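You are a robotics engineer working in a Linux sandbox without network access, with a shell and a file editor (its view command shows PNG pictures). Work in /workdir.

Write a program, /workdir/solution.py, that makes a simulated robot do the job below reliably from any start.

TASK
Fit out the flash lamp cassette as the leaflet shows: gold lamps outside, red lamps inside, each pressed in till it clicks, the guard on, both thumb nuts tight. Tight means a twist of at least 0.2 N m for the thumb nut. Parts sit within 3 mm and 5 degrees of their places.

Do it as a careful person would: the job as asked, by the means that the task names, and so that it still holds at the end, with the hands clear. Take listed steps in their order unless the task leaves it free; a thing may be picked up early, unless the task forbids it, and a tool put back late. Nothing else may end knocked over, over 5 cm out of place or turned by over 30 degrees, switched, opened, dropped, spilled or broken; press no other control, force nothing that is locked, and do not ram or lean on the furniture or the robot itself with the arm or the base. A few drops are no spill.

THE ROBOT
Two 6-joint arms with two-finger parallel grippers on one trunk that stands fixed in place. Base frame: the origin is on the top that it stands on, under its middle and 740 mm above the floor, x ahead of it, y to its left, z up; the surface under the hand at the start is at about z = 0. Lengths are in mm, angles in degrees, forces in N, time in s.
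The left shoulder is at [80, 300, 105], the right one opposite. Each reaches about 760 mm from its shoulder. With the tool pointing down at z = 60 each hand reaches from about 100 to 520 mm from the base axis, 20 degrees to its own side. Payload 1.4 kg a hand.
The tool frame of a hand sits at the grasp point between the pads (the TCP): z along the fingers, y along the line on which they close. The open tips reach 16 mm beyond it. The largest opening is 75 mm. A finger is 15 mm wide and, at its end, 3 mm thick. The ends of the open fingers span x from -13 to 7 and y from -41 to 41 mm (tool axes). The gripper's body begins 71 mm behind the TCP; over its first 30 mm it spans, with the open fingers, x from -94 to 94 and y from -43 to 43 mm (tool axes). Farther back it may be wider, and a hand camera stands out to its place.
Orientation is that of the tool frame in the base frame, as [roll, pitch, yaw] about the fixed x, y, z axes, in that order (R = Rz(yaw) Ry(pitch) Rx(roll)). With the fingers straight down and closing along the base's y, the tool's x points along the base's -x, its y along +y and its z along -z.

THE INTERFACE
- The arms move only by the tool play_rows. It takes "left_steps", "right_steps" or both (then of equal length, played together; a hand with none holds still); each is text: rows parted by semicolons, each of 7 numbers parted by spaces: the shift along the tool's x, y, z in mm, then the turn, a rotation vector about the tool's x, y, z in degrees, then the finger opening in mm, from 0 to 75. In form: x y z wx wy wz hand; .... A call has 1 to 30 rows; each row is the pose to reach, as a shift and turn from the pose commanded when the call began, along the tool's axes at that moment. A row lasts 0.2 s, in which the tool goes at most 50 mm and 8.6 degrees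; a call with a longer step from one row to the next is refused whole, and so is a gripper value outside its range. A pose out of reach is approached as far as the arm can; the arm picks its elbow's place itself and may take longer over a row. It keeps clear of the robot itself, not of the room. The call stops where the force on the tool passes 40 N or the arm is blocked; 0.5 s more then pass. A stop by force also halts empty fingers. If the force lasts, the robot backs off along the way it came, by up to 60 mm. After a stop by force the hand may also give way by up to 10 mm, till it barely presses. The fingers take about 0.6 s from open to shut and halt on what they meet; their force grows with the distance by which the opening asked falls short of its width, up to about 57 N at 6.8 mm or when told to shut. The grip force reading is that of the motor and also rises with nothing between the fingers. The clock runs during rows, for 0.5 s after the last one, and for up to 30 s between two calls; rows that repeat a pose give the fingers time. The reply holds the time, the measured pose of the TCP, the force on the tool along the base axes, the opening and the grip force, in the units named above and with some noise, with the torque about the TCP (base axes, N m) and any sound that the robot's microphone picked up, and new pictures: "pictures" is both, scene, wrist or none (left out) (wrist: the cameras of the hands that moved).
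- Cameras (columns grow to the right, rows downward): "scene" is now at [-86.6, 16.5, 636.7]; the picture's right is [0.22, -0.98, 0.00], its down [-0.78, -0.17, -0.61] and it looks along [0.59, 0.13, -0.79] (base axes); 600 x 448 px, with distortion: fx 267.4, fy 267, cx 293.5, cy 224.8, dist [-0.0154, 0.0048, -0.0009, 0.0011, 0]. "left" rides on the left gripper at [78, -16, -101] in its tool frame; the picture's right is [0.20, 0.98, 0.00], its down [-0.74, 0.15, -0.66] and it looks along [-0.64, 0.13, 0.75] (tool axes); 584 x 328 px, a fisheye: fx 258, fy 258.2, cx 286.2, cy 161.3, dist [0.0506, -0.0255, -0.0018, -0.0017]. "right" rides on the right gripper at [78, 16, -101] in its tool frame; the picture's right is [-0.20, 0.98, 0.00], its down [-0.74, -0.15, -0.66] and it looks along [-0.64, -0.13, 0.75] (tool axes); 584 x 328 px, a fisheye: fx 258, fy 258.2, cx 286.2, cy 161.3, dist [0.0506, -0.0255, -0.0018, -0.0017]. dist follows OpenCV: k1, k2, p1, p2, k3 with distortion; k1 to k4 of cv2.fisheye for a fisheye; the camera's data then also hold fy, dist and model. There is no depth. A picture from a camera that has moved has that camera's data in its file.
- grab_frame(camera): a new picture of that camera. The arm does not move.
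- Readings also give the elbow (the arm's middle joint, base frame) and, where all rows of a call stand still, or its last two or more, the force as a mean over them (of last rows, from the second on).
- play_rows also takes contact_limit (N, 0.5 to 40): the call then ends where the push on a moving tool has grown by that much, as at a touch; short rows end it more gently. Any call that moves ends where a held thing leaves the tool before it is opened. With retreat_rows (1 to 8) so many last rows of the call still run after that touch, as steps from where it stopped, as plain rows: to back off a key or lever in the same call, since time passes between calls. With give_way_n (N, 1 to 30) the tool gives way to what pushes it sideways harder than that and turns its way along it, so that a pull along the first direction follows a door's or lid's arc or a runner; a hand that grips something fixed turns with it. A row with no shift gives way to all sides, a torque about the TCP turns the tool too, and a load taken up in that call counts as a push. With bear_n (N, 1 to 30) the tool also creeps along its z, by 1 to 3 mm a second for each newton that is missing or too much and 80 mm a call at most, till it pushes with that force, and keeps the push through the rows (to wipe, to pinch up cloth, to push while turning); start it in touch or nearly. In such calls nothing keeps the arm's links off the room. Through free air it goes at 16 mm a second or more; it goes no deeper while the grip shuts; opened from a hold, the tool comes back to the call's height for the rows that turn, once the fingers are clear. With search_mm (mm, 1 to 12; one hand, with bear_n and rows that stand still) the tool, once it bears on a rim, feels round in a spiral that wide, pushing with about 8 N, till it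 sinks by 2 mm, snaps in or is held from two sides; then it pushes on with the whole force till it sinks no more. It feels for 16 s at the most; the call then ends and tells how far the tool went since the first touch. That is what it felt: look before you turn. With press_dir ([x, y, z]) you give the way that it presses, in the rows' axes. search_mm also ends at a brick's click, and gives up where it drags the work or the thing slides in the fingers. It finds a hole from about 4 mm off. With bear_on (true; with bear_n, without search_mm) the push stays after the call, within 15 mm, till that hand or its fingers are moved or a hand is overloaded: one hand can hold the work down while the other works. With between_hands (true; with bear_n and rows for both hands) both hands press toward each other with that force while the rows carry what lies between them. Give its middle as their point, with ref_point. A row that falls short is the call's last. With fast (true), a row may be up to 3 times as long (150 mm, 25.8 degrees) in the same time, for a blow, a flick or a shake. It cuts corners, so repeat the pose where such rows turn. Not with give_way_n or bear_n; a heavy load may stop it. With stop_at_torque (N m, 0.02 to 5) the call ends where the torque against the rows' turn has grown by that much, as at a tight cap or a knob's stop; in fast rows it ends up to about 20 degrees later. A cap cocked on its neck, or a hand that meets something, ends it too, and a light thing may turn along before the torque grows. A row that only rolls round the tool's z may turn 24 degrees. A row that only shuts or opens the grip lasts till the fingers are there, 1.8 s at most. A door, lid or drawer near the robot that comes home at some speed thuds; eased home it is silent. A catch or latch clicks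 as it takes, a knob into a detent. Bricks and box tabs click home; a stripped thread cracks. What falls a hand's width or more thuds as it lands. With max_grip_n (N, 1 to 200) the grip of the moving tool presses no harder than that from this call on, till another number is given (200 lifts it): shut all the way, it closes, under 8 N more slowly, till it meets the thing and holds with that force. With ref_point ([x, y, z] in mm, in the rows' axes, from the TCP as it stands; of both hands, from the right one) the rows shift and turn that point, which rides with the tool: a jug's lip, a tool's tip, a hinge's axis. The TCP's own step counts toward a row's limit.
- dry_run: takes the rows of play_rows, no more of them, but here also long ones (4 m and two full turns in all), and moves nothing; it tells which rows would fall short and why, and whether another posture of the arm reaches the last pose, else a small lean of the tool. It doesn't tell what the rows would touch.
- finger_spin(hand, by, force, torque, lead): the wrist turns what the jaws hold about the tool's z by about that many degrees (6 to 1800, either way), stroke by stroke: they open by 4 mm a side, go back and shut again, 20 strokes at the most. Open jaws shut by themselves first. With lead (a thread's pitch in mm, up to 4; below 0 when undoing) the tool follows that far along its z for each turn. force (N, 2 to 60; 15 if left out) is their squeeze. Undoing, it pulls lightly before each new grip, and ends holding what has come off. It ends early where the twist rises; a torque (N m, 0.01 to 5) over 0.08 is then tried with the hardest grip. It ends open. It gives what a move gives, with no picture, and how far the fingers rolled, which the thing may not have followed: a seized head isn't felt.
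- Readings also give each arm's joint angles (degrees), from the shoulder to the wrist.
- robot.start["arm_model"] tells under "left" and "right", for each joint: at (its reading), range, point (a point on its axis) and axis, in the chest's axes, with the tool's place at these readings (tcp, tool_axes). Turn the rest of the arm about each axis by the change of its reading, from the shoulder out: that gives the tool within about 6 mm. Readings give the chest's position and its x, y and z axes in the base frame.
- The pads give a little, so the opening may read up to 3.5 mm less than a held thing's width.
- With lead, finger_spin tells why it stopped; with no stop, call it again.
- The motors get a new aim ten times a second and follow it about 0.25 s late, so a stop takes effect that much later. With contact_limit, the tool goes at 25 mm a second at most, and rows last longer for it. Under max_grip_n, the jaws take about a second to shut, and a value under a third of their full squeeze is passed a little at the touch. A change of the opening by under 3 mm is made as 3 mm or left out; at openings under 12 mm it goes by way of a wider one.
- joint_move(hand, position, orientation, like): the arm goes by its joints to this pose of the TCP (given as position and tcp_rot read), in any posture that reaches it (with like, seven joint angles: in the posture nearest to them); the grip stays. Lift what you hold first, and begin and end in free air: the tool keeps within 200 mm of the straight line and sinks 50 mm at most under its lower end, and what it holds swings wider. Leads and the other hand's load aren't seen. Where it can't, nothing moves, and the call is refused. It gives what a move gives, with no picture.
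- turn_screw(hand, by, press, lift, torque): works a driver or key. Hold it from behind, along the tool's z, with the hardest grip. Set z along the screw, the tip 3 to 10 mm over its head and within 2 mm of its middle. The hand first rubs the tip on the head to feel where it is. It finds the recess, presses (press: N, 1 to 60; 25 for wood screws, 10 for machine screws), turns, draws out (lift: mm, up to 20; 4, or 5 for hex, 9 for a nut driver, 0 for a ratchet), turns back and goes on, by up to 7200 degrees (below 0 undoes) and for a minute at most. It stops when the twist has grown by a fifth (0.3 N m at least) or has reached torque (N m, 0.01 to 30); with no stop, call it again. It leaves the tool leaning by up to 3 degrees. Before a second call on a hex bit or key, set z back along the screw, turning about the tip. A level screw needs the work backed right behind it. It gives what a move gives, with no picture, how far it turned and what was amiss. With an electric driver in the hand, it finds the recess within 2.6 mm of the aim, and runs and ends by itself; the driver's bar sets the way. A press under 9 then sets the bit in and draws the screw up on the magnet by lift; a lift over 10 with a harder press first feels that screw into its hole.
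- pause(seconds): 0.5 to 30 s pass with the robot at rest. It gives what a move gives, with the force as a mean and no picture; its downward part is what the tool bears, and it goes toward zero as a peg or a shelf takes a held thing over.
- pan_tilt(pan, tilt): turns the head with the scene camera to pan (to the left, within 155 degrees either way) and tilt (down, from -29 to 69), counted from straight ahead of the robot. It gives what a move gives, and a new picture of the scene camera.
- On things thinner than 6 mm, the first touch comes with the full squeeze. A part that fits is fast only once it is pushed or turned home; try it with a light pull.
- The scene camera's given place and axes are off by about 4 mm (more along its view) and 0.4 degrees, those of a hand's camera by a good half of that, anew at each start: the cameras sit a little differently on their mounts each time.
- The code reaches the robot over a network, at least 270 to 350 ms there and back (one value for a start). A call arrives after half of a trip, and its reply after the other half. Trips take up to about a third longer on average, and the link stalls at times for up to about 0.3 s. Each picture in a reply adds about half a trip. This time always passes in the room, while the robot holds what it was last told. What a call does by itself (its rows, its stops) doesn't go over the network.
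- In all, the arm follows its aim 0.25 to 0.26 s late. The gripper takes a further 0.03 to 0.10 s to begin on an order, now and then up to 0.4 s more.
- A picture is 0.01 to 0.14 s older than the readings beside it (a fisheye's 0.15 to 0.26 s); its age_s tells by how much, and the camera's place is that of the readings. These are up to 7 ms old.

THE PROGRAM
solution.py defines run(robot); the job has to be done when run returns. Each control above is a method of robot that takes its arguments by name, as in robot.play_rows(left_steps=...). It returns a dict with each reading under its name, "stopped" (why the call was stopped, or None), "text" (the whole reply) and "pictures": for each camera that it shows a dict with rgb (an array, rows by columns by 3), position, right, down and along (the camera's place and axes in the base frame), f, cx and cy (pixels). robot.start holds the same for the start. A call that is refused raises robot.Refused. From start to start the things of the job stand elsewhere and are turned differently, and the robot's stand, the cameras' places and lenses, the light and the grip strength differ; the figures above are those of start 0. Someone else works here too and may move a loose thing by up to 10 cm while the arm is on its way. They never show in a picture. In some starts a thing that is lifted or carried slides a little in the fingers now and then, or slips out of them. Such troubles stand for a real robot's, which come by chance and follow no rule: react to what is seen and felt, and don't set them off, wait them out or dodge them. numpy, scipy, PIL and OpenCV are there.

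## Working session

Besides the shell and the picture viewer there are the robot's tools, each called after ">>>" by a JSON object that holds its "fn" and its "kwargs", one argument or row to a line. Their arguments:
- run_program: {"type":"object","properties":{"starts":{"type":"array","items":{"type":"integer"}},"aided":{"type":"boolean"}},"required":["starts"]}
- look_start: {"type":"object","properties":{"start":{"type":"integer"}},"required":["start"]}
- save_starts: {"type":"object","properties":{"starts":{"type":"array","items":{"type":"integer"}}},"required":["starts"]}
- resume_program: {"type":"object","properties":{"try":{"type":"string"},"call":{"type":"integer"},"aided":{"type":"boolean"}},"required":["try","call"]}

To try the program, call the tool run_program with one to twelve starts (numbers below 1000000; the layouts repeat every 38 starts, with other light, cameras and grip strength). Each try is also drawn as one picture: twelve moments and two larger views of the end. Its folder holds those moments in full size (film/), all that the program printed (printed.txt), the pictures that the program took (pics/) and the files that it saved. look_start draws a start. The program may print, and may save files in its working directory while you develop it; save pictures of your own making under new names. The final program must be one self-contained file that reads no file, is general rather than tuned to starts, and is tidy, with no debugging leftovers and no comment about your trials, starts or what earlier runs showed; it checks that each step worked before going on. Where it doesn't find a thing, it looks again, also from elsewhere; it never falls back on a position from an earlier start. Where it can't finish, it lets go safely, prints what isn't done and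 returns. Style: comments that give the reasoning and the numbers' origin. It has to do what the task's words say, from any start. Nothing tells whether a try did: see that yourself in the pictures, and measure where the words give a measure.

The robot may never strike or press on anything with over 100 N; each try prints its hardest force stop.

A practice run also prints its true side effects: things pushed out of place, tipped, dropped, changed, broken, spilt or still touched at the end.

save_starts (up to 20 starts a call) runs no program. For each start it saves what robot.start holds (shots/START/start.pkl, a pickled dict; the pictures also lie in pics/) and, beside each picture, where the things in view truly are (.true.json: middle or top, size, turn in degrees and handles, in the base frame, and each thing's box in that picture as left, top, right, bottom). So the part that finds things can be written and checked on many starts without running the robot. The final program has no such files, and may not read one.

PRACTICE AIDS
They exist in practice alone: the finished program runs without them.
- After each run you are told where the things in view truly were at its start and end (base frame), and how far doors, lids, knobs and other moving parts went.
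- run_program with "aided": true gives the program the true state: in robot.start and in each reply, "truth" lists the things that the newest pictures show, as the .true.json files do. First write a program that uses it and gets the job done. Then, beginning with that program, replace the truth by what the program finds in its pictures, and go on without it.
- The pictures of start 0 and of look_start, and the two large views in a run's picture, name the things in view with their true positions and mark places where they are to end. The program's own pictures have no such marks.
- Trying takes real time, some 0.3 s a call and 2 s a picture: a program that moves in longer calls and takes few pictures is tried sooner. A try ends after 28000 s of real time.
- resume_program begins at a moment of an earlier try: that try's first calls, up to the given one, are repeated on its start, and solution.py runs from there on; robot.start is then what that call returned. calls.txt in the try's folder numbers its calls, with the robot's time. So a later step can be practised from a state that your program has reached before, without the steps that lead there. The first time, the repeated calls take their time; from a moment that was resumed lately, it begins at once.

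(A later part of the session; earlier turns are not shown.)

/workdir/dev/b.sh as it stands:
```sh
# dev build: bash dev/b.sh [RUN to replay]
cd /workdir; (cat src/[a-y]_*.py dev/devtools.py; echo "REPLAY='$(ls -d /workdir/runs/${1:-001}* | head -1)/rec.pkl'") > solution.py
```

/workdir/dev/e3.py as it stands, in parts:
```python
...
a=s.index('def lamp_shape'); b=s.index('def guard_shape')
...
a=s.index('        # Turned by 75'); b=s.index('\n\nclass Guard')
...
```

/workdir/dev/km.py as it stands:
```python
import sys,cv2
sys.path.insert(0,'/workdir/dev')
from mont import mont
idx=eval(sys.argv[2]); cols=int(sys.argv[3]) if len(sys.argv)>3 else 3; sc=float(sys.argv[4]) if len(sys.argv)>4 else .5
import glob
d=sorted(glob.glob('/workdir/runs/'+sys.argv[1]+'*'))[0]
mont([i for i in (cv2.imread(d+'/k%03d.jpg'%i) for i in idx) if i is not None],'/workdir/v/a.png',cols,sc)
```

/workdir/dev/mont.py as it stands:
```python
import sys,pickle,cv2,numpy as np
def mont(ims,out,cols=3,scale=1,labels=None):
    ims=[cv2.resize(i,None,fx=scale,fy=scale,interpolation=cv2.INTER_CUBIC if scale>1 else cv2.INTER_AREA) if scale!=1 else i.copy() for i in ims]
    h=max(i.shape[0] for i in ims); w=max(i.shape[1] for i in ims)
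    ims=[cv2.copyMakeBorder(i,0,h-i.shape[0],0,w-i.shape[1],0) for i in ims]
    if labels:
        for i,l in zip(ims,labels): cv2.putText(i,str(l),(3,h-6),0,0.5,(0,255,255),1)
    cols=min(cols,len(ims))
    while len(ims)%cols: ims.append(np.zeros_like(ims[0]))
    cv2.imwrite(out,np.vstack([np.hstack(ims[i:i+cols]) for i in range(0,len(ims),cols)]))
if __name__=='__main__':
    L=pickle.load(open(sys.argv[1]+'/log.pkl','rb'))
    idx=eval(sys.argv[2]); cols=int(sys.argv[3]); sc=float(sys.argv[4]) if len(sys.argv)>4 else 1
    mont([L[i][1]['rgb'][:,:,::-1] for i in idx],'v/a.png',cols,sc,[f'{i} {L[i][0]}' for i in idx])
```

View /workdir/runs/044_start314/film.png

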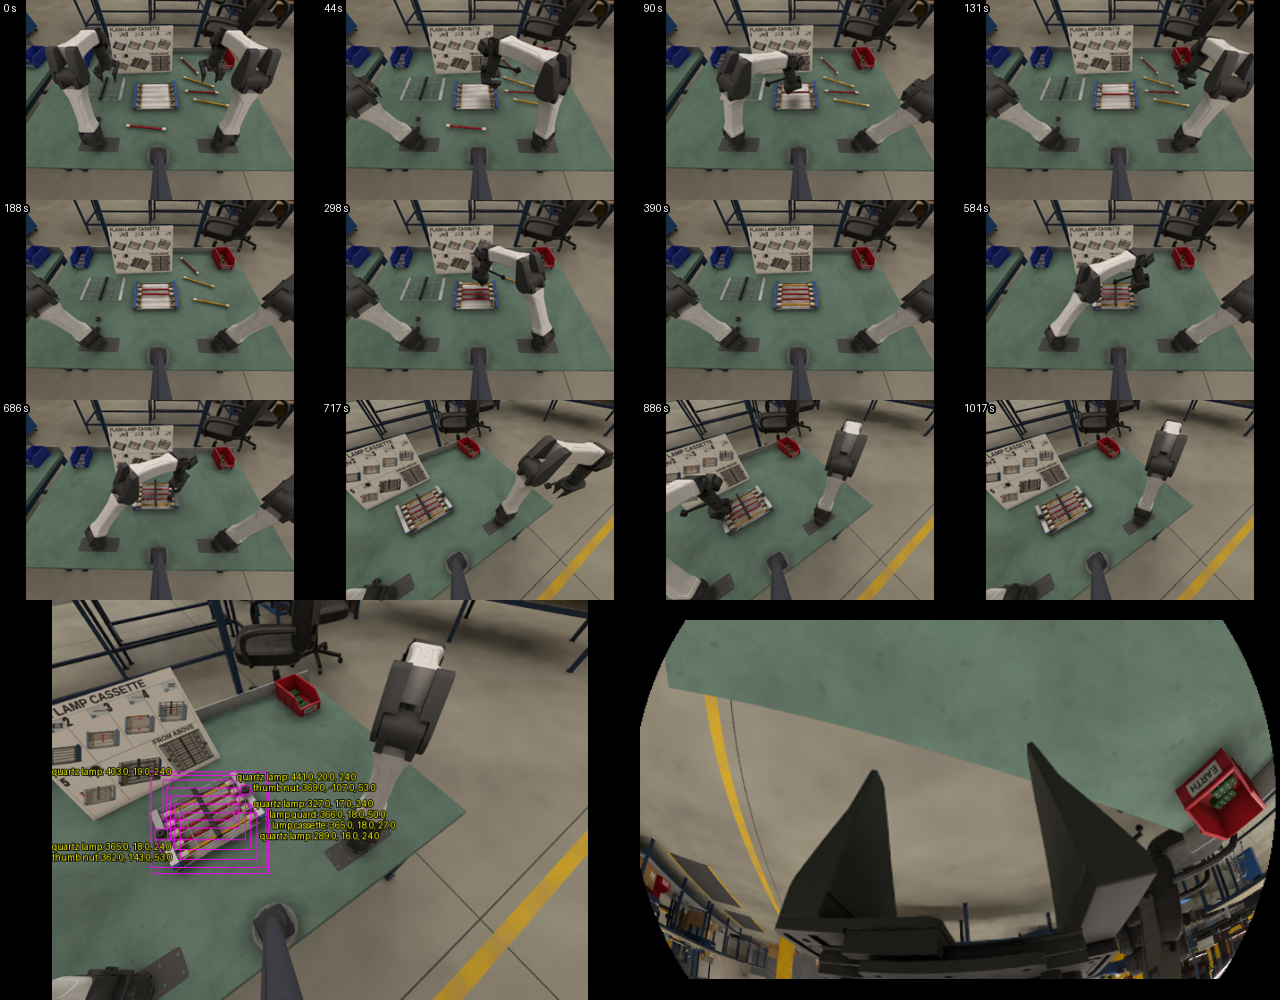

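```bash
cd /workdir; ls runs/044_start314 | head; ls runs/044_start314/pics | grep png | tr '\n' ' ' | cut -c1-2400; head -3 runs/044_start314/calls.txt; cat runs/044_start314/printed.txt
```

```text
calls.txt
film
film.png
pics
printed.txt
solution.py
000_left.png 000_right.png 000_scene.png 002_left.png 004_left.png 006_left.png 009_right.png 011_right.png 013_right.png 017_scene.png 018_left.png 023_left.png 026_left.png 030_left.png 032_left.png 033_left.png 035_left.png 036_left.png 038_left.png 044_left.png 055_scene.png 056_right.png 061_right.png 064_right.png 067_right.png 069_right.png 070_right.png 075_right.png 087_scene.png 088_right.png 092_right.png 095_right.png 098_right.png 100_right.png 101_right.png 106_right.png 115_scene.png 116_right.png 120_right.png 123_right.png 126_right.png 127_right.png 128_right.png 130_right.png 131_right.png 132_right.png 137_right.png 147_scene.png 148_right.png 152_right.png 154_right.png 158_right.png 159_right.png 160_right.png 161_right.png 166_right.png 178_scene.png 179_left.png 183_left.png 185_left.png 188_left.png 190_left.png 191_left.png 192_left.png 193_left.png 195_left.png 202_scene.png 203_left.png 207_left.png 209_left.png 212_left.png 214_left.png 215_left.png 216_left.png 218_left.png 224_left.png 226_left.png 228_left.png 230_left.png 233_left.png 235_left.png 237_left.png 240_left.png 242_left.png 244_left.png 246_left.png 249_left.png 251_left.png 253_left.png 255_left.png 258_left.png 260_left.png 262_left.png 264_left.png 266_left.png 269_left.png 271_left.png 273_left.png 275_left.png 281_left.png 286_scene.png 288_scene.png 291_scene.png 292_right.png 294_left.png 295_left.png 296_left.png 297_left.png 302_left.png 304_left.png 314_left.png 318_left.png 320_left.png 323_left.png 324_left.png 325_left.png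 326_left.png 328_left.png 329_left.png 331_left.png 345_left.png 349_left.png 351_left.png 354_left.png 355_left.png 356_left.png 358_left.png 364_left.png 366_left.png 368_left.png 370_left.png 372_left.png 375_left.png 377_left.png 379_left.png 381_left.png 383_left.png 386_left.png 395_left.png 
1 4.6 s play_rows
2 8.9 s play_rows
3 15.4 s play_rows
Trying again: the thumb nut has not caught the thread.
The cassette is fitted out.
```

```bash
cd /workdir && python3 - <<'E'
import cv2,numpy as np
d='runs/044_start314/pics/'
ims=[]
for n in (324,325,326,328,329,331,354,355,356,358,364,366):
    im=cv2.imread(d+'%03d_left.png'%n)[60:230,190:390]; im=cv2.resize((255*(im/255)**.7).astype(np.uint8),None,fx=1.6,fy=1.6,interpolation=cv2.INTER_CUBIC); cv2.putText(im,str(n),(5,20),0,.7,(0,255,255),2); ims.append(im)
cv2.imwrite('v/a.png',np.vstack([np.hstack(ims[:6]),np.hstack(ims[6:])]))
E
sed -n 323,346p runs/044_start314/calls.txt | tr '\n' ';'
```

```text
323 925.7 s play_rows;324 930.9 s play_rows;325 936.0 s play_rows;326 941.2 s play_rows;327 946.1 s play_rows;328 951.3 s play_rows;329 956.5 s play_rows;330 961.7 s play_rows;331 966.5 s play_rows;332 971.7 s play_rows;333 976.1 s play_rows;334 981.3 s play_rows;335 986.9 s play_rows;336 992.1 s play_rows;337 995.6 s play_rows;338 997.2 s play_rows;339 998.8 s play_rows;340 1000.4 s play_rows;341 1002.0 s play_rows;342 1003.5 s play_rows;343 1005.1 s play_rows;344 1006.8 s play_rows;345 1008.4 s play_rows;346 1010.1 s play_rows;
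```

View /workdir/v/a.png

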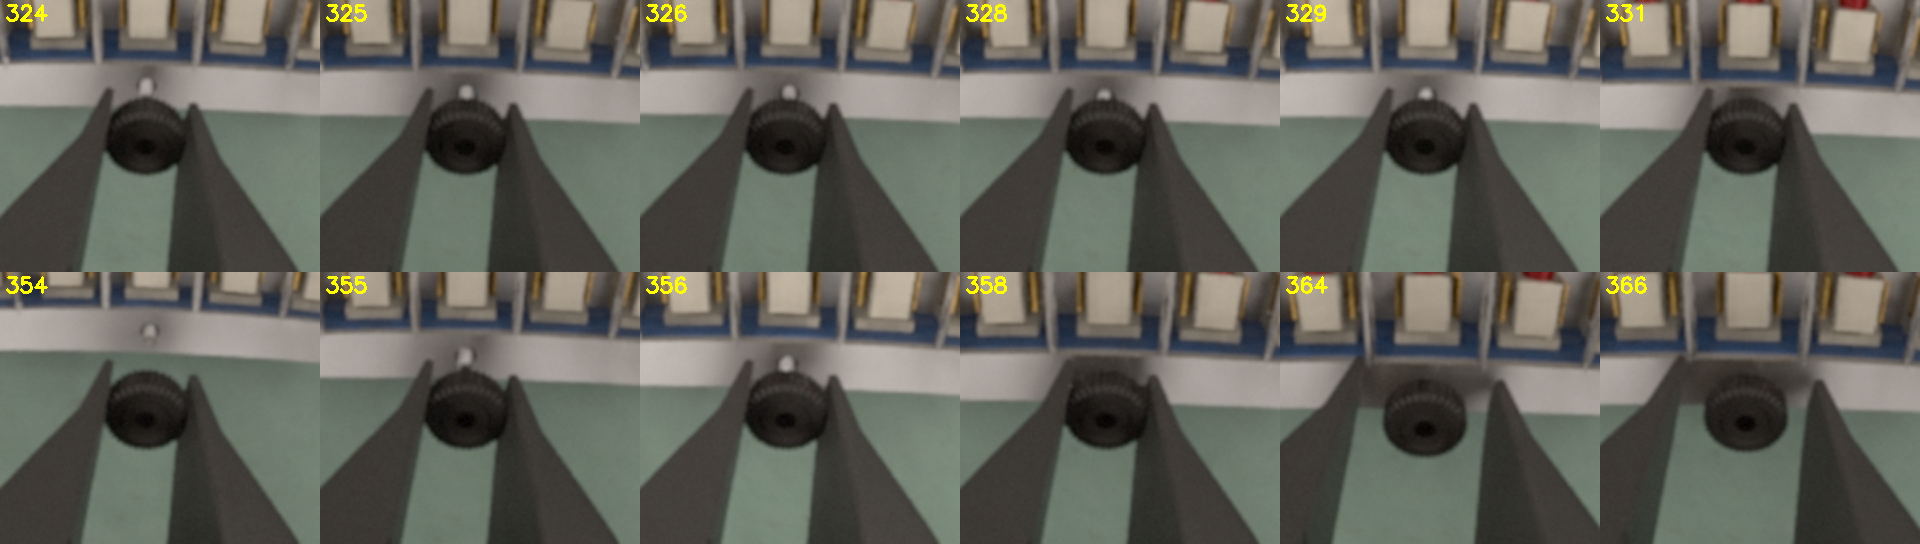

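```bash
cd /workdir && cmp solution.py v/final_044.py && bash dev/b.sh 022
```

```text
(no output)
```

>>> {"fn": "run_program", "kwargs": {
  "starts": [314],
  "aided": true
}}

```text
start 314: the program ran to its end; ended at 1359 s after 453 calls; force stops 1, the hardest at 40 N; side effects: none; picture: runs/045_start314/film.png
truly, at the start (base frame, mm): lamp cassette middle [365.0, 18.0, 27.0], turned -88.0 degrees; lamp guard middle [428.0, 371.0, 10.0], turned -90.0 degrees; quartz lamp middle [315.0, -324.0, 9.0], turned 77.0 degrees; quartz lamp middle [150.0, 67.0, 9.0], turned 85.0 degrees; quartz lamp middle [399.0, -282.0, 9.0], turned -94.0 degrees; quartz lamp middle [658.0, -238.0, 9.0], turned -150.0 degrees; quartz lamp middle [486.0, -278.0, 9.0], turned -114.0 degrees; thumb nut middle [197.0, 342.0, 9.0], turned 147.0 degrees; leaflet middle [674.0, 115.0, 133.0], turned -86.0 degrees; terminal block middle [666.0, -508.0, 12.0], turned 98.0 degrees; terminal block middle [718.0, -500.0, 12.0], turned 91.0 degrees; parts bin middle [719.0, -510.0, 38.0], turned -86.0 degrees
truly, at the end (base frame, mm): lamp cassette middle [365.0, 18.0, 27.0], turned -88.0 degrees; lamp guard middle [365.0, 18.0, 50.0], turned -88.0 degrees; quartz lamp middle [441.0, 20.0, 24.0], turned 92.0 degrees; quartz lamp middle [365.0, 18.0, 24.0], turned 91.0 degrees; quartz lamp middle [403.0, 19.0, 24.0], turned -88.0 degrees; quartz lamp middle [327.0, 17.0, 24.0], turned -88.0 degrees; quartz lamp middle [289.0, 16.0, 24.0], turned -88.0 degrees; thumb nut middle [362.0, 143.0, 53.0], turned 119.0 degrees; thumb nut middle [369.0, -107.0, 53.0], turned -170.0 degrees
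Trying again: the gold lamp has slipped out of the fingers.
Trying again: no thumb nut was found within reach.
Trying again: the left arm was stopped in row 5 (left hand): the force on the tool passed its limit at 40 N (the readings are from after the stop); the commanded pose is now the measured one.
The cassette is fitted out.
```

```bash
cd /workdir && cp v/final_044.py solution.py; python3 dev/sm.py 045 | cut -c1-600; n=$(grep -n "^DONE thumb" runs/045_start314/log.txt | head -1 | cut -d: -f1); tail -n +$n runs/045_start314/log.txt | grep -v "^  \[\|sweep" | cut -c1-140 | tr '\n' '~' | sed 's/~spot/ spot/g; s/  */ /g' | tr '~' '\n' | head -48 | cut -c1-900; grep -B9 "TROUBLE the left" runs/045_start314/log.txt | cut -c1-110
```

```text
045_start314 tips -1.0..3.6 reL(0.0) z1/2 c1@15 | reR(0.0) z1/2 c1@18 | reR(1.0) z0/2 c1@9 | goR(0.0) z1/0 c1@12 | goR(0.0) !![the gold lamp has slipped out of the fingers]@262 goR(0.0) z1/0 c1@15 | guL(0.0) z-1/-1 | nuL(2.0) z-1 t0.31 | !![no thumb nut was found within reach]@710 x x x nuL>(4.1) !![the left arm was stopped in row 5 (left hand): the force on the tool passed its limit at 40 N (the readings are from after the stop); the commanded pose is now the measured one]@841 nuL(0.4) z-1 t0.49 |
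DONE thumb nut
stock: cassette 0.81 [369. 17.] leaflet 1.00 [572. 102.]
 
stock: cassette 0.88 [369. 20.] leaflet 1.00 [572. 102.]
 
stock: cassette 0.85 [372. 11.] leaflet 1.00 [572. 102.]
 spot [ 130. -405. 10.] spot [240. 585. 10.] spot [130. 475. 10.] spot [130. 365. 10.] spot [ 130. -515. 10.] spot [460. -75. 10.] spot [460. 35. 10.] spot [130. 585. 10.] spot [460. 145. 10.] spot [ 240. -515. 10.] spot [ 130. -295. 10.] spot [240. 475. 10.] spot [130. 255. 10.] spot [350. -75. 10.] spot [ 130. -185. 10.] spot [ 570. -515. 10.] spot [ 350. -185. 10.] spot [ 460. -185. 10.] spot [570. 35. 10.] spot [130. 145. 10.] spot [350. 585. 10.] spot [570. 365. 10.] spot [240. 35. 10.] spot [240. 145. 10.] spot [240. -75. 10.] spot [ 240. -185. 10.] spot [ 240. -295. 10.] spot [ 240. -405. 10.] spot [240. 365. 10.] spot [240. 255. 10.] spot [130. -75. 10.] spot [130. 35. 10.] spot [350. 475. 10.] spot [350. 365. 10.] spot [350. 255. 10.] spot [350. 145. 10.] spot [350. 35. 10.] spot [ 350. -295. 10.] spot [ 350. -515. 10.] spot [ 350. -405. 10.] spot [ 460. -405. 10.] spot [460. 25
TROUBLE no thumb nut was found within reach
stock: cassette 0.80 [369. 17.] leaflet 1.00 [572. 102.]
 
stock: cassette 0.87 [369. 20.] leaflet 1.00 [572. 102.]
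 
stock: cassette 0.88 [369. 11.] leaflet 1.00 [572. 102.]
 spot [240. 585. 10.] spot [ 130. -405. 10.] spot [130. 475. 10.] spot [130. 365. 10.] spot [ 130. -515. 10.] spot [460. -75. 10.] spot [460. 35. 10.] spot [130. 585. 10.] spot [460. 145. 10.] spot [ 240. -515. 10.] spot [240. 475. 10.] spot [ 130. -295. 10.] spot [130. 255. 10.] spot [350. -75. 10.] spot [ 130. -185. 10.] spot [ 570. -515. 10.] spot [ 350. -185. 10.] spot [ 460. -185. 10.] spot [350. 585. 10.] spot [570. 35. 10.] spot [130. 145. 10.] spot [570. 365. 10.] spot [240. 35. 10.] spot [240. 145. 10.] spot [240. -75. 10.] spot [ 240. -185. 10.] spot [ 240. -295. 10.] spot [ 240. -405. 10.] spot [240. 365. 10.]
hints nut 1.00
find nut 1.00 shape 0 34
 pic 183 find nut 1.00/34 | nut [139 329 9]/161/0 err [-9.6 -0.4 -0. ]
 refused row 5 of 5 + 1 spare 5 [130.9 333.7 18.1] [-3.7]
 refused row 5 of 5 + 1 spare 5 [130.9 333.7 17.8] [-2.4]
 refused row 5 of 5 + 1 spare 5 [131.8 333.3 17.8] [3.9]
PLAN nut left RELAY cost 4.1 {'_pitch': -40.0} [129.4 328.6] -> [280. 200.] 0
 pic 184 see nut 1.00/47 | nut [139 329 9]/161/0 err [-9.9 -0.3 -0. ]
 tips at 3.6
 pic 185 see nut 0.87/31 | nut [139 328 9]/161/0 err [-9.3 0.7 0. ]
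TROUBLE the left arm was stopped in row 5 (left hand): the force on the tool passed its limit at 40 N (the readings are from after the stop)
pull rise 9.1
hints nut 1.00
find nut 1.00 shape 0 34
 pic 186 find nut 1.00/34 | nut [169 279 9]/105/0 err [-9.2 1.8 -0. ]
PLAN nut left home cost 0.4 {'_pitch': -5.0} [159.8 280.8] -> [353.8 146.1] 190.0
 pic 187 see nut 1.00/49 | nut [169 279 9]/105/0 err [-8.7 2. -0.1]
 tips at 0.4
 pic 188 see nut 0.97/31 | nut [169 279 9]/106/0 err [-8.5 1.3 -0. ]
 pic 189 see cass 0.46/130 guar 0.93/198 nut 0.81/31 | guar in cass [-0. -1. 50.] tilt 0 err [-0.1 1.3 -0.7] nut in cass [127.1 -0.4 96
 pic 190 see cass 0.52/131 guar 0.90/193 nut 0.94/31 | guar in cass [-0. -1. 50.] tilt 0 err [-0.1 1.3 -0.7] nut in cass [123. -1.3 76
over [ 0. 0. 16.] [-1.5 -0. 15.9] in hand [-1. 0. -0.3 0.2 0.6 0. ]
 pic 191 see cass 0.46/147 guar 0.85/200 nut 0.84/31 | guar in cass [-0. -1. 50.] tilt 0 err [-0.1 1.2 -0.7] nut in cass [125. -1.4 68
over [0. 0. 8.] [0.4 0.6 7.7] in hand [-1.1 0. -0.4 0.2 0.6 0. ]
 pic 192 see cass 0.51/159 guar 0.81/206 nut 0.93/30 | guar in cass [-0. -1. 50.] tilt 0 err [-0.1 1.2 -0.7] nut in cass [125. -1.4 59
over [-0. -0. -2.] [ 0.1 0.3 -1.1] in hand [-1.2 -0. -0.5 0.3 1. 0. ]
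friction 0.01
pull rise 0.6
 pic 193 see cass 0.34/150 guar 0.73/193 nut 0.79/56 | guar in cass [-0. -1. 50.] tilt 0 err [-0.1 1.2 -0.7] nut in cass [125. -1.4 58
nut at 48.6 True
friction 0.04
 pic 194 see cass 0.41/152 guar 0.71/194 nut 0.65/55 | guar in cass [-0. -1. 50.] tilt 0 err [-0.1 1.2 -0.7] nut in cass [125. -1.4 58
nut at 48.1 True
friction 0.04
  [1155.3] l 14 [133.2 333.5  21.1] F [0.8 1.4 4.6] w 43.9 g 0 tw 0.03    
  [1156.9] l  3 [133.  333.1  21.1] F [0.9 2.1 5.4] w 25.4 g 54 tw 0.06    
  tips at 3.6
  pic 185 see nut 0.87/31 | nut [139 328   9]/161/0 err [-9.3  0.7  0. ]
  [1158.9] l  5 [143.  345.4  37.7] F [-0.1 -1.3 -0.7] w 25.4 g 54 tw 0.03    
  [1160.7] l  5 [169.2 360.7  97.1] F [ 0.2  0.7 -1.7] w 25.4 g 54 tw 0.03    
  [1163.7] l 11 [279.1 204.7 106.8] F [2.4 2.7 0.8] w 25.2 g 54 tw 0.02    
  [1165.5] l  5 [273.1 219.6  41.1] F [ 0.3 -1.3  1.7] w 25.2 g 54 tw 0.01    
  [1167.2] l  6 [277.5 207.2  21.9] F [-0.3 -0.3  0.3] w 25.2 g 54 tw -0.02  stopped in row 5 (left hand): the
TROUBLE the left arm was stopped in row 5 (left hand): the force on the tool passed its limit at 40 N (the rea
```

```bash
cd /workdir && grep -A1 "^spot \[\(130\|240\). \(365\|255\)" runs/045_start314/log.txt | grep -v "^--" | paste - - | cut -c1-60; L=$(grep -A1 "^spot \[\(130\|240\). \(365\|255\)" runs/045_start314/log.txt | grep -o "pic [0-9]*" | awk '{print $2+0}' | paste -sd,); python3 dev/km.py 045_start314 "[$L]" 3 0.5
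```

```text
spot [130. 365.  10.]	  pic 102 sweep  | 
spot [130. 255.  10.]	  pic 111 sweep  | 
spot [240. 365.  10.]	  pic 127 sweep  | 
spot [240. 255.  10.]	  pic 128 sweep  | 
spot [130. 365.  10.]	  pic 157 sweep  | 
spot [130. 255.  10.]	  pic 166 sweep  | 
spot [240. 365.  10.]	  pic 182 sweep  | 
```

View /workdir/v/a.png

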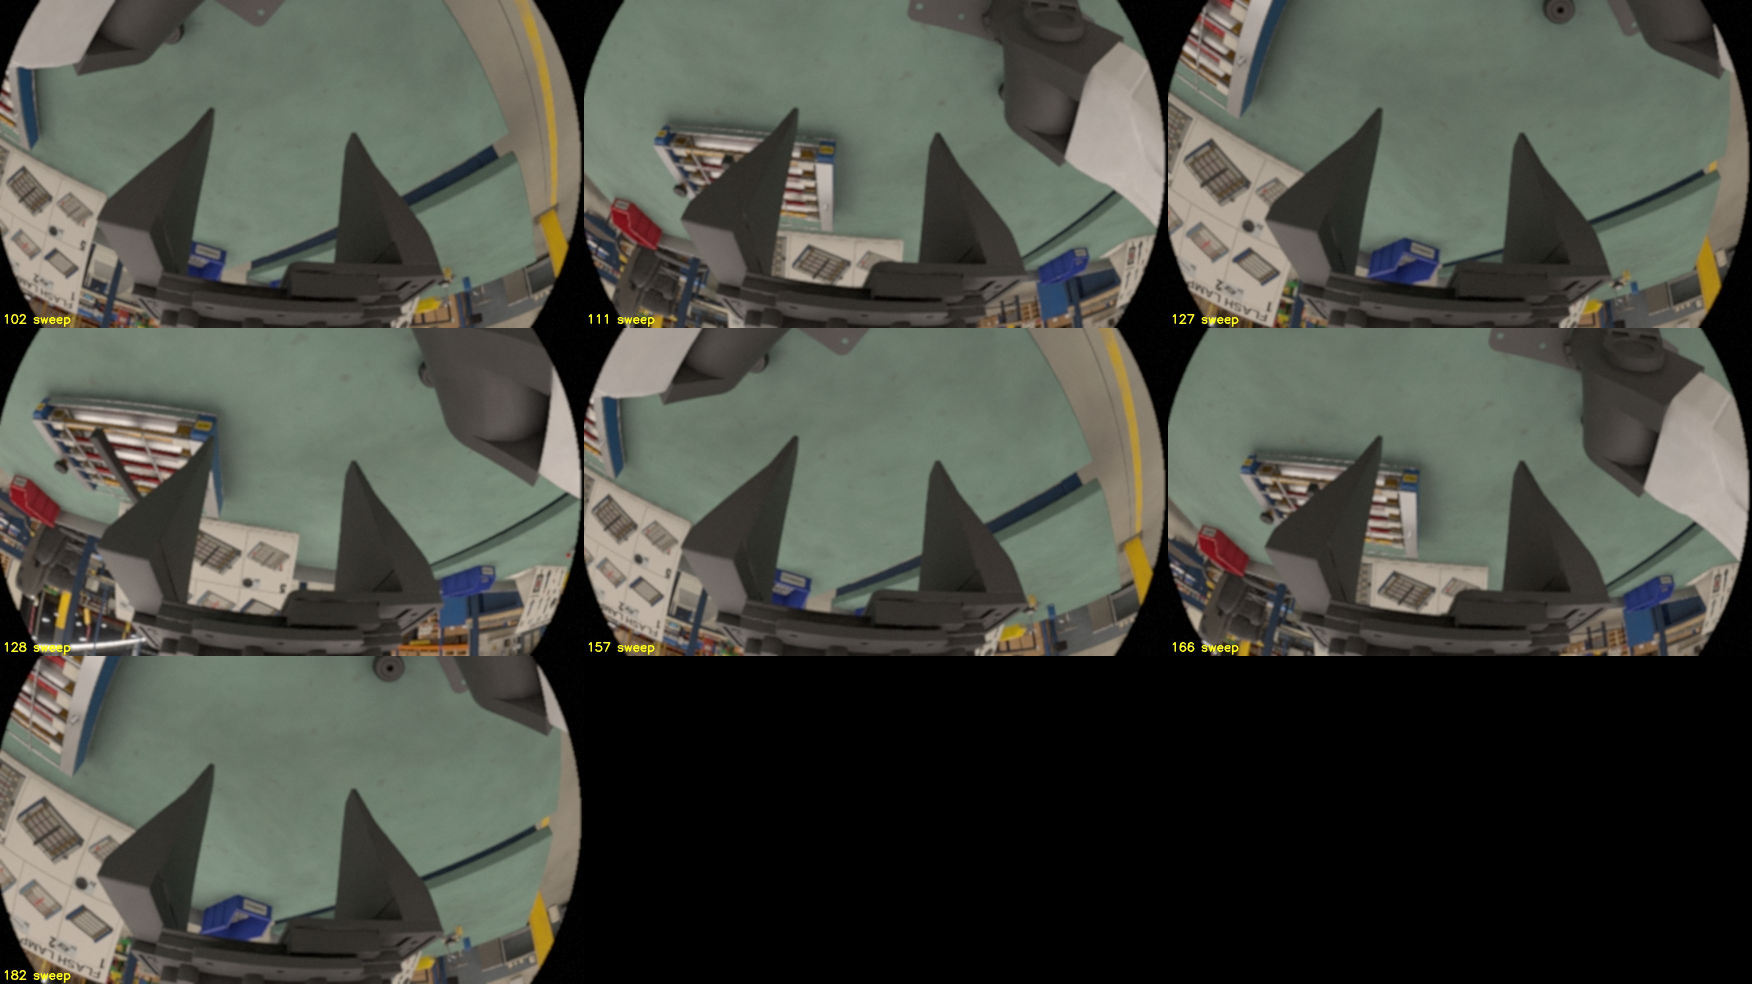

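```bash
cd /workdir && cmp solution.py v/final_044.py && echo same && diff -r src v/src_044 && echo srcsame && wc -l solution.py src/* && cat dev/final.sh
```

```text
same
srcsame
  1951 solution.py
   115 src/a_geometry.py
   172 src/b_shapes.py
   211 src/c_vision.py
    93 src/d_linkage.py
   155 src/e_filter.py
    69 src/f_arm.py
   150 src/g_motion.py
   224 src/h_parts.py
    93 src/i_bench.py
   200 src/j_plan.py
   498 src/k_job.py
  3931 total
# final build: no DEV lines, no devtools
cd /workdir; cat src/[a-y]_*.py | grep -v '# DEV$' > solution.py
python3 - <<'P'
import ast,re,builtins,collections
s=open('/workdir/solution.py').read(); t=ast.parse(s)
print(len(s.splitlines()),'lines; long:',[(i+1,len(l)) for i,l in enumerate(s.splitlines()) if len(l)>120])
words=collections.Counter(re.findall(r'[A-Za-z_]\w*',re.sub(r'(?s)""".*?"""|#[^\n]*','',s)))
defs={n.name for n in ast.walk(t) if isinstance(n,(ast.FunctionDef,ast.ClassDef))}|{n.id for n in ast.walk(t) if isinstance(n,ast.Name) and isinstance(n.ctx,ast.Store)}|{n.attr for n in ast.walk(t) if isinstance(n,ast.Attribute) and isinstance(n.ctx,ast.Store)}|{a.arg for a in ast.walk(t) if isinstance(a,ast.arg)}|{(a.asname or a.name) for n in ast.walk(t) if isinstance(n,(ast.Import,ast.ImportFrom)) for a in n.names}|{h.name for h in ast.walk(t) if isinstance(h,ast.ExceptHandler)}
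print('used once:',[d for d in defs if d and words[d]==1])
print('undefined:',{n.id for n in ast.walk(t) if isinstance(n,ast.Name)}-defs-set(dir(builtins)))
print('suspect:',re.findall(r'.*\b(?:DEV|truth|open\(|pickle|trial|debug|TODO)\b.*',s))
P
```

```bash
cd /workdir && cat src/j_plan*
```

```text
# ---------------------------------------------------------------- planning

# A move of one part: the tool is at source @ grip when it takes it and at target @ grip when it
# lets go. The target is the part's seat if `home`, else a stop on the table. `sweep` is the
# angle of one stroke on a nut.
Plan = namedtuple("Plan", "cost arm grip source target home sweep")
NO_PLAN = Plan(np.inf, *[None] * 6)


class Planner:
    """Chooses arms, grips and ways. Costs are about 0 for the best and 1 for the barely possible."""

    HOVER = 25          # the last look before a grip is taken from this far back
    RELAY_COST = 1.5    # for laying a part down on the way and taking it anew

    def __init__(self, bench, arms):
        self.bench, self.arms = bench, arms
        self.shunned = []   # (arm, tool pose, cost) for the poses that have failed or been refused

    def shun(self, plan):
        """Rather take the part in some other way next time."""
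        self.shunned.append((plan.arm, plan.source @ plan.grip, 0.5))

    def strain(self, arm, tools, points, opening, part=None):
        """How awkward tool poses are for an arm: infinite where it cannot take them.
        If they hold a `part` on the table, the fingers need room beside it too."""
        room = arm.room(tools)
        strain, able = np.full(room.shape, np.inf), room > 2
        if not able.any():
            return strain
        corners = carry(tools[able], points)
        # A few mm too near to its own body is left for the controller to judge.
        clear = np.minimum(self.bench.clearance(corners).min(-1), arm.own_room(tools[able], opening) + 7)
        cost = np.where(clear > 3, ramp(room[able], 12, 2) ** 2 + ramp(clear, 25, 3) ** 2, np.inf)
        for other, tool, penalty in self.shunned:
            if other is arm:
                cost[length(carry(tools[able], arm.body) - carry(tool, arm.body)).max(-1) < 14] += penalty
        if part is not None:
            # Sightings may be false or some mm off, so a part's neighbours never rule a pose out.
            tips, backs = (carry(tools[able], points(opening)) for points in (finger_tips, finger_backs))
            cost += 2 * ramp(self.bench.loose_clearance(np.concatenate([corners, tips], 1), part).min(-1), 12, -5)
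            cost += 2 * ramp(self.bench.cassette.distance(np.concatenate([backs, tips], 1)).min(-1), 6, -3)
        strain[able] = cost
        return strain

    @staticmethod
    def varied(arm, tool, draws, leans, yaws):
        """A pose turned and leaned outward about its TCP, and drawn in toward the arm's column."""
        place = tool[:3, 3]
        out = unit((place - arm.linkage.foot) * (1, 1, 0))
        return (pose(np.outer(-draws, out)) @ about(place, np.outer(leans, np.cross(out, Z)))
                @ about(place, np.outer(yaws, Z)) @ tool)

    def near(self, arm, tool):
        """The pose nearest to this one that the arm takes with ease."""
        changes = grid(range(-120, 400, 10), range(-20, 50, 4), (-25, -10, 0, 10, 25))
        tools = self.varied(arm, tool, *changes.T)
        cost = length(changes * (1, 3, 3)) + 25 * self.strain(arm, tools, self.carried(arm), arm.width)
        if np.isinf(cost.min()):
            raise Trouble(f"the {arm.side} arm has no room near a pose that it needs")
        return tools[cost.argmin()]

    def lookout(self, arm, tool, back):
        """A pose, as like this one as may be, from which the open hand's camera has the place of
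        its TCP in full view: `back` beyond the fingers, and somewhat ahead or aside. None if there is none."""
        leans, yaws, ahead, aside = grid(range(-40, 50, 10), range(-120, 121, 15), (0, 40), range(-120, 121, 40)).T
        tools = self.varied(arm, tool, 0 * leans, leans, yaws) @ pose(np.column_stack([ahead, aside, 0 * ahead]))
        tools = backed(tools, back)
        cost = ((leans / 30) ** 2 + (yaws / 60) ** 2 - ahead / 200 + (aside / 80) ** 2
                + 2 * self.strain(arm, tools, np.concatenate([arm.body, finger_tips(75)]), 75))
        # The cassette should not stand in the line of sight.
        place, eyes = tool[:3, 3], carry(tools, np.array([MOUNTS[arm.side][:3]]))
        sight = place + np.linspace(0, 0.5, 11)[:, None] * (eyes - place)
        cost += 2 * ramp(self.bench.cassette.distance(sight).min(-1), 15, -15)
        return tools[cost.argmin()] if np.isfinite(cost.min()) else None

    @staticmethod
    def carried(arm):
        load = carry(arm.load.local(), arm.load.corners()) if arm.load else np.zeros((0, 3))
        return np.concatenate([arm.body, finger_tips(arm.width), load])

    def route(self, arm, goal):
        """Postures that lead to a goal posture: straight, or drawn in to pass what is in the way."""
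        first, last = (np.r_[angles[0], arm.cruise[1:5], angles[5]] for angles in (arm.angles, goal))
        routes, lacks = [[goal], [last, goal], [first, goal], [first, last, goal]], []
        for postures in routes:
            path = arm.joint_path(postures)
            corners = carry(arm.at(angles=path), self.carried(arm))
            clear = np.array([self.bench.clearance(corners).min(-1), arm.linkage.own_room(path, arm.width),
                              corners[..., 2].min(-1) - 20])        # loose parts are 20 mm high at the most
            # The way may be as tight as its ends are, but no tighter.
            lacks.append((clear[:, [0, -1]].min(1).clip(max=18) - clear.min(1)).max())
            if lacks[-1] < 2:
                break
        return routes[np.argmin(lacks)]

    def holds(self, arm, part, frames, grips, rise=0):
        """The strain of holding a part at these poses, by pose and grip, and of getting there:
        down by `rise`, or else along the fingers."""
        tools = frames[..., None, :, :] @ grips
        before = raised(tools, rise) if rise else backed(tools, self.HOVER)
        return np.maximum(self.strain(arm, tools, arm.body, part.opening, None if rise else part),
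                          self.strain(arm, before, arm.body, part.opening))

    def seatings(self, arm, part):
        """The cost of seating a part and the sweep of its strokes, by turn and grip."""
        strain = self.holds(arm, part, part.seat() @ part.turns, part.grips, part.rim + 20) + part.seat_costs
        if part.kind != "nut":
            return strain, np.zeros(strain.shape)
        # A nut takes six turns, so long strokes are worth a lot. Its `turns` are 10 degrees apart.
        steps = np.arange(5, 20)
        total = np.cumsum([np.roll(strain, -step, 0) for step in range(20)], 0)[steps]
        costs = (total + 19) / steps[:, None, None] - 1
        return costs.min(0), 10.0 * steps[costs.argmin(0)]

    def plan(self, part, relay=True, rather=None):
        """The best next move for a part that lies on the table. `rather` is an arm that is there already."""
        rest = part.rests[part.shape]
        takes = {arm: self.holds(arm, part, part.at() @ rest.turns, rest.grips) + 0.5 * (arm is not rather)
                 for arm in self.arms}
        seatings = {arm: self.seatings(arm, part) for arm in self.arms}
        plans = [NO_PLAN]
        for arm, (seating, sweeps) in seatings.items() if part.upright and not part.askew else ():
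            costs = takes[arm].min(0) + seating.min(0) + part.grip_costs
            grip = costs.argmin()
            source, target = takes[arm][:, grip].argmin(), seating[:, grip].argmin()
            plans.append(Plan(costs[grip], arm, part.grips[grip], part.at() @ part.turns[source],
                              part.seat() @ part.turns[target], True, sweeps[target, grip]))
        if relay and min(plan.cost for plan in plans) > self.RELAY_COST + 1:
            plans += self.relays(part, takes, seatings)
        return min(plans, key=lambda plan: plan.cost)

    def allowed_plan(self, part, arm):
        """The best plan, now that an arm is over the part. Only the controller knows just how far
        it keeps the arms from the robot's body, so it is asked: first with some mm to spare."""
        known = len(self.shunned)
        for spare in (5, 2, 0):
            del self.shunned[known:]
            for _ in range(20):
                plan = self.plan(part, rather=arm)
                if plan is NO_PLAN:
                    break
                take, leave = plan.source @ plan.grip, plan.target @ plan.grip
                over = (raised if plan.home else backed)(leave, self.HOVER)
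                stroke = part.turns[np.linspace(0, plan.sweep / 10, 1 + int(plan.sweep / 20)).astype(int)]
                if plan.arm is not arm or (self.allows(arm, backed(take, self.HOVER), take[None], spare)
                                           and self.allows(arm, over, plan.target @ stroke @ plan.grip, spare)):
                    return plan
        return NO_PLAN

    def allows(self, arm, first, tools, spare):
        """Whether the arm would travel to the first pose and go on to the others, even if these were
        `spare` nearer to its column. If not, the pose at fault is shunned."""
        way = arm.linkage.forward(arm.joint_path(self.route(arm, arm.angles_for(first)))[4::5])
        nearer = pose(spare * unit((arm.foot() - first[:3, 3]) * (1, 1, 0)))
        row = arm.first_short([*way, *map(arm.aim, nearer @ tools)])
        if row is not None:
            self.shunned.append((arm, tools[max(row - len(way), 0)], np.inf))
            log('  refused row', row, 'of', len(way), '+', len(tools), 'spare', spare, tools[0][:3, 3], arm.own_room(tools[:1], arm.width))  # DEV
        return row is None

    def set_down(self, arm):
        """The tool pose that lays the part in hand on a free spot nearby, or else back where it lay."""
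        part = arm.load
        frames = (self.bench.free_spots(part)[:, None] @ part.turns[::3 if part.kind == "nut" else 1]).reshape(-1, 4, 4)
        frames = np.concatenate([frames, [arm.plan.source]])
        costs = self.holds(arm, part, frames, arm.plan.grip[None])[:, 0] + apart(frames, arm.plan.source) / 300
        costs[-1] = 10
        return frames[costs.argmin()] @ arm.plan.grip

    def relays(self, part, takes, seatings):
        """For each arm, the best move to a stop on the table from which one of them can seat the part.
        A toppled part may also be moved just as it lies, to where one of them can right it."""
        spots = self.bench.free_spots(part)
        spots = spots[::len(spots) // 120 + 1]      # that many are choice enough
        if not len(spots):
            return []
        rest, frames = part.rests[part.shape], spots[:, None] @ part.turns
        detours = (apart(frames, part.at()) + apart(frames, part.seat())) / 2000 + self.RELAY_COST
        # Working back from the seat: what the rest of the way costs once it is held, by arm and grip.
        ahead = {arm: seatings[arm][0].min(0) + part.grip_costs for arm in self.arms}
        plans = []
        for next_grips, releases in [(part.grips, rest.releases)] + [(rest.grips, rest.grips)] * (not part.upright):
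            stops = {arm: self.holds(arm, part, frames, next_grips) for arm in self.arms}
            onward = np.min([stops[arm] + ahead[arm] for arm in self.arms], (0, 3))
            if next_grips is part.grips:
                onward = onward.min(1, keepdims=True)       # once upright, it can be taken at any of its turns
            for arm in self.arms:
                leaves = stops[arm] if releases is next_grips else self.holds(arm, part, frames, releases)
                # Laying a part down takes no exact grip, so the grip counts half.
                costs = leaves + (onward + detours)[..., None] + rest.costs / 2
                ahead[arm] = costs.min((0, 1))
                costs += takes[arm].min(0)
                spot, turned, grip = np.unravel_index(costs.argmin(), costs.shape)
                source = part.at() @ rest.turns[takes[arm][:, grip].argmin()]
                target = frames[spot, turned] @ releases[grip] @ inverse(rest.grips[grip])
                plans.append(Plan(costs.min(), arm, rest.grips[grip], source, target, False, 0))
        return plans
```

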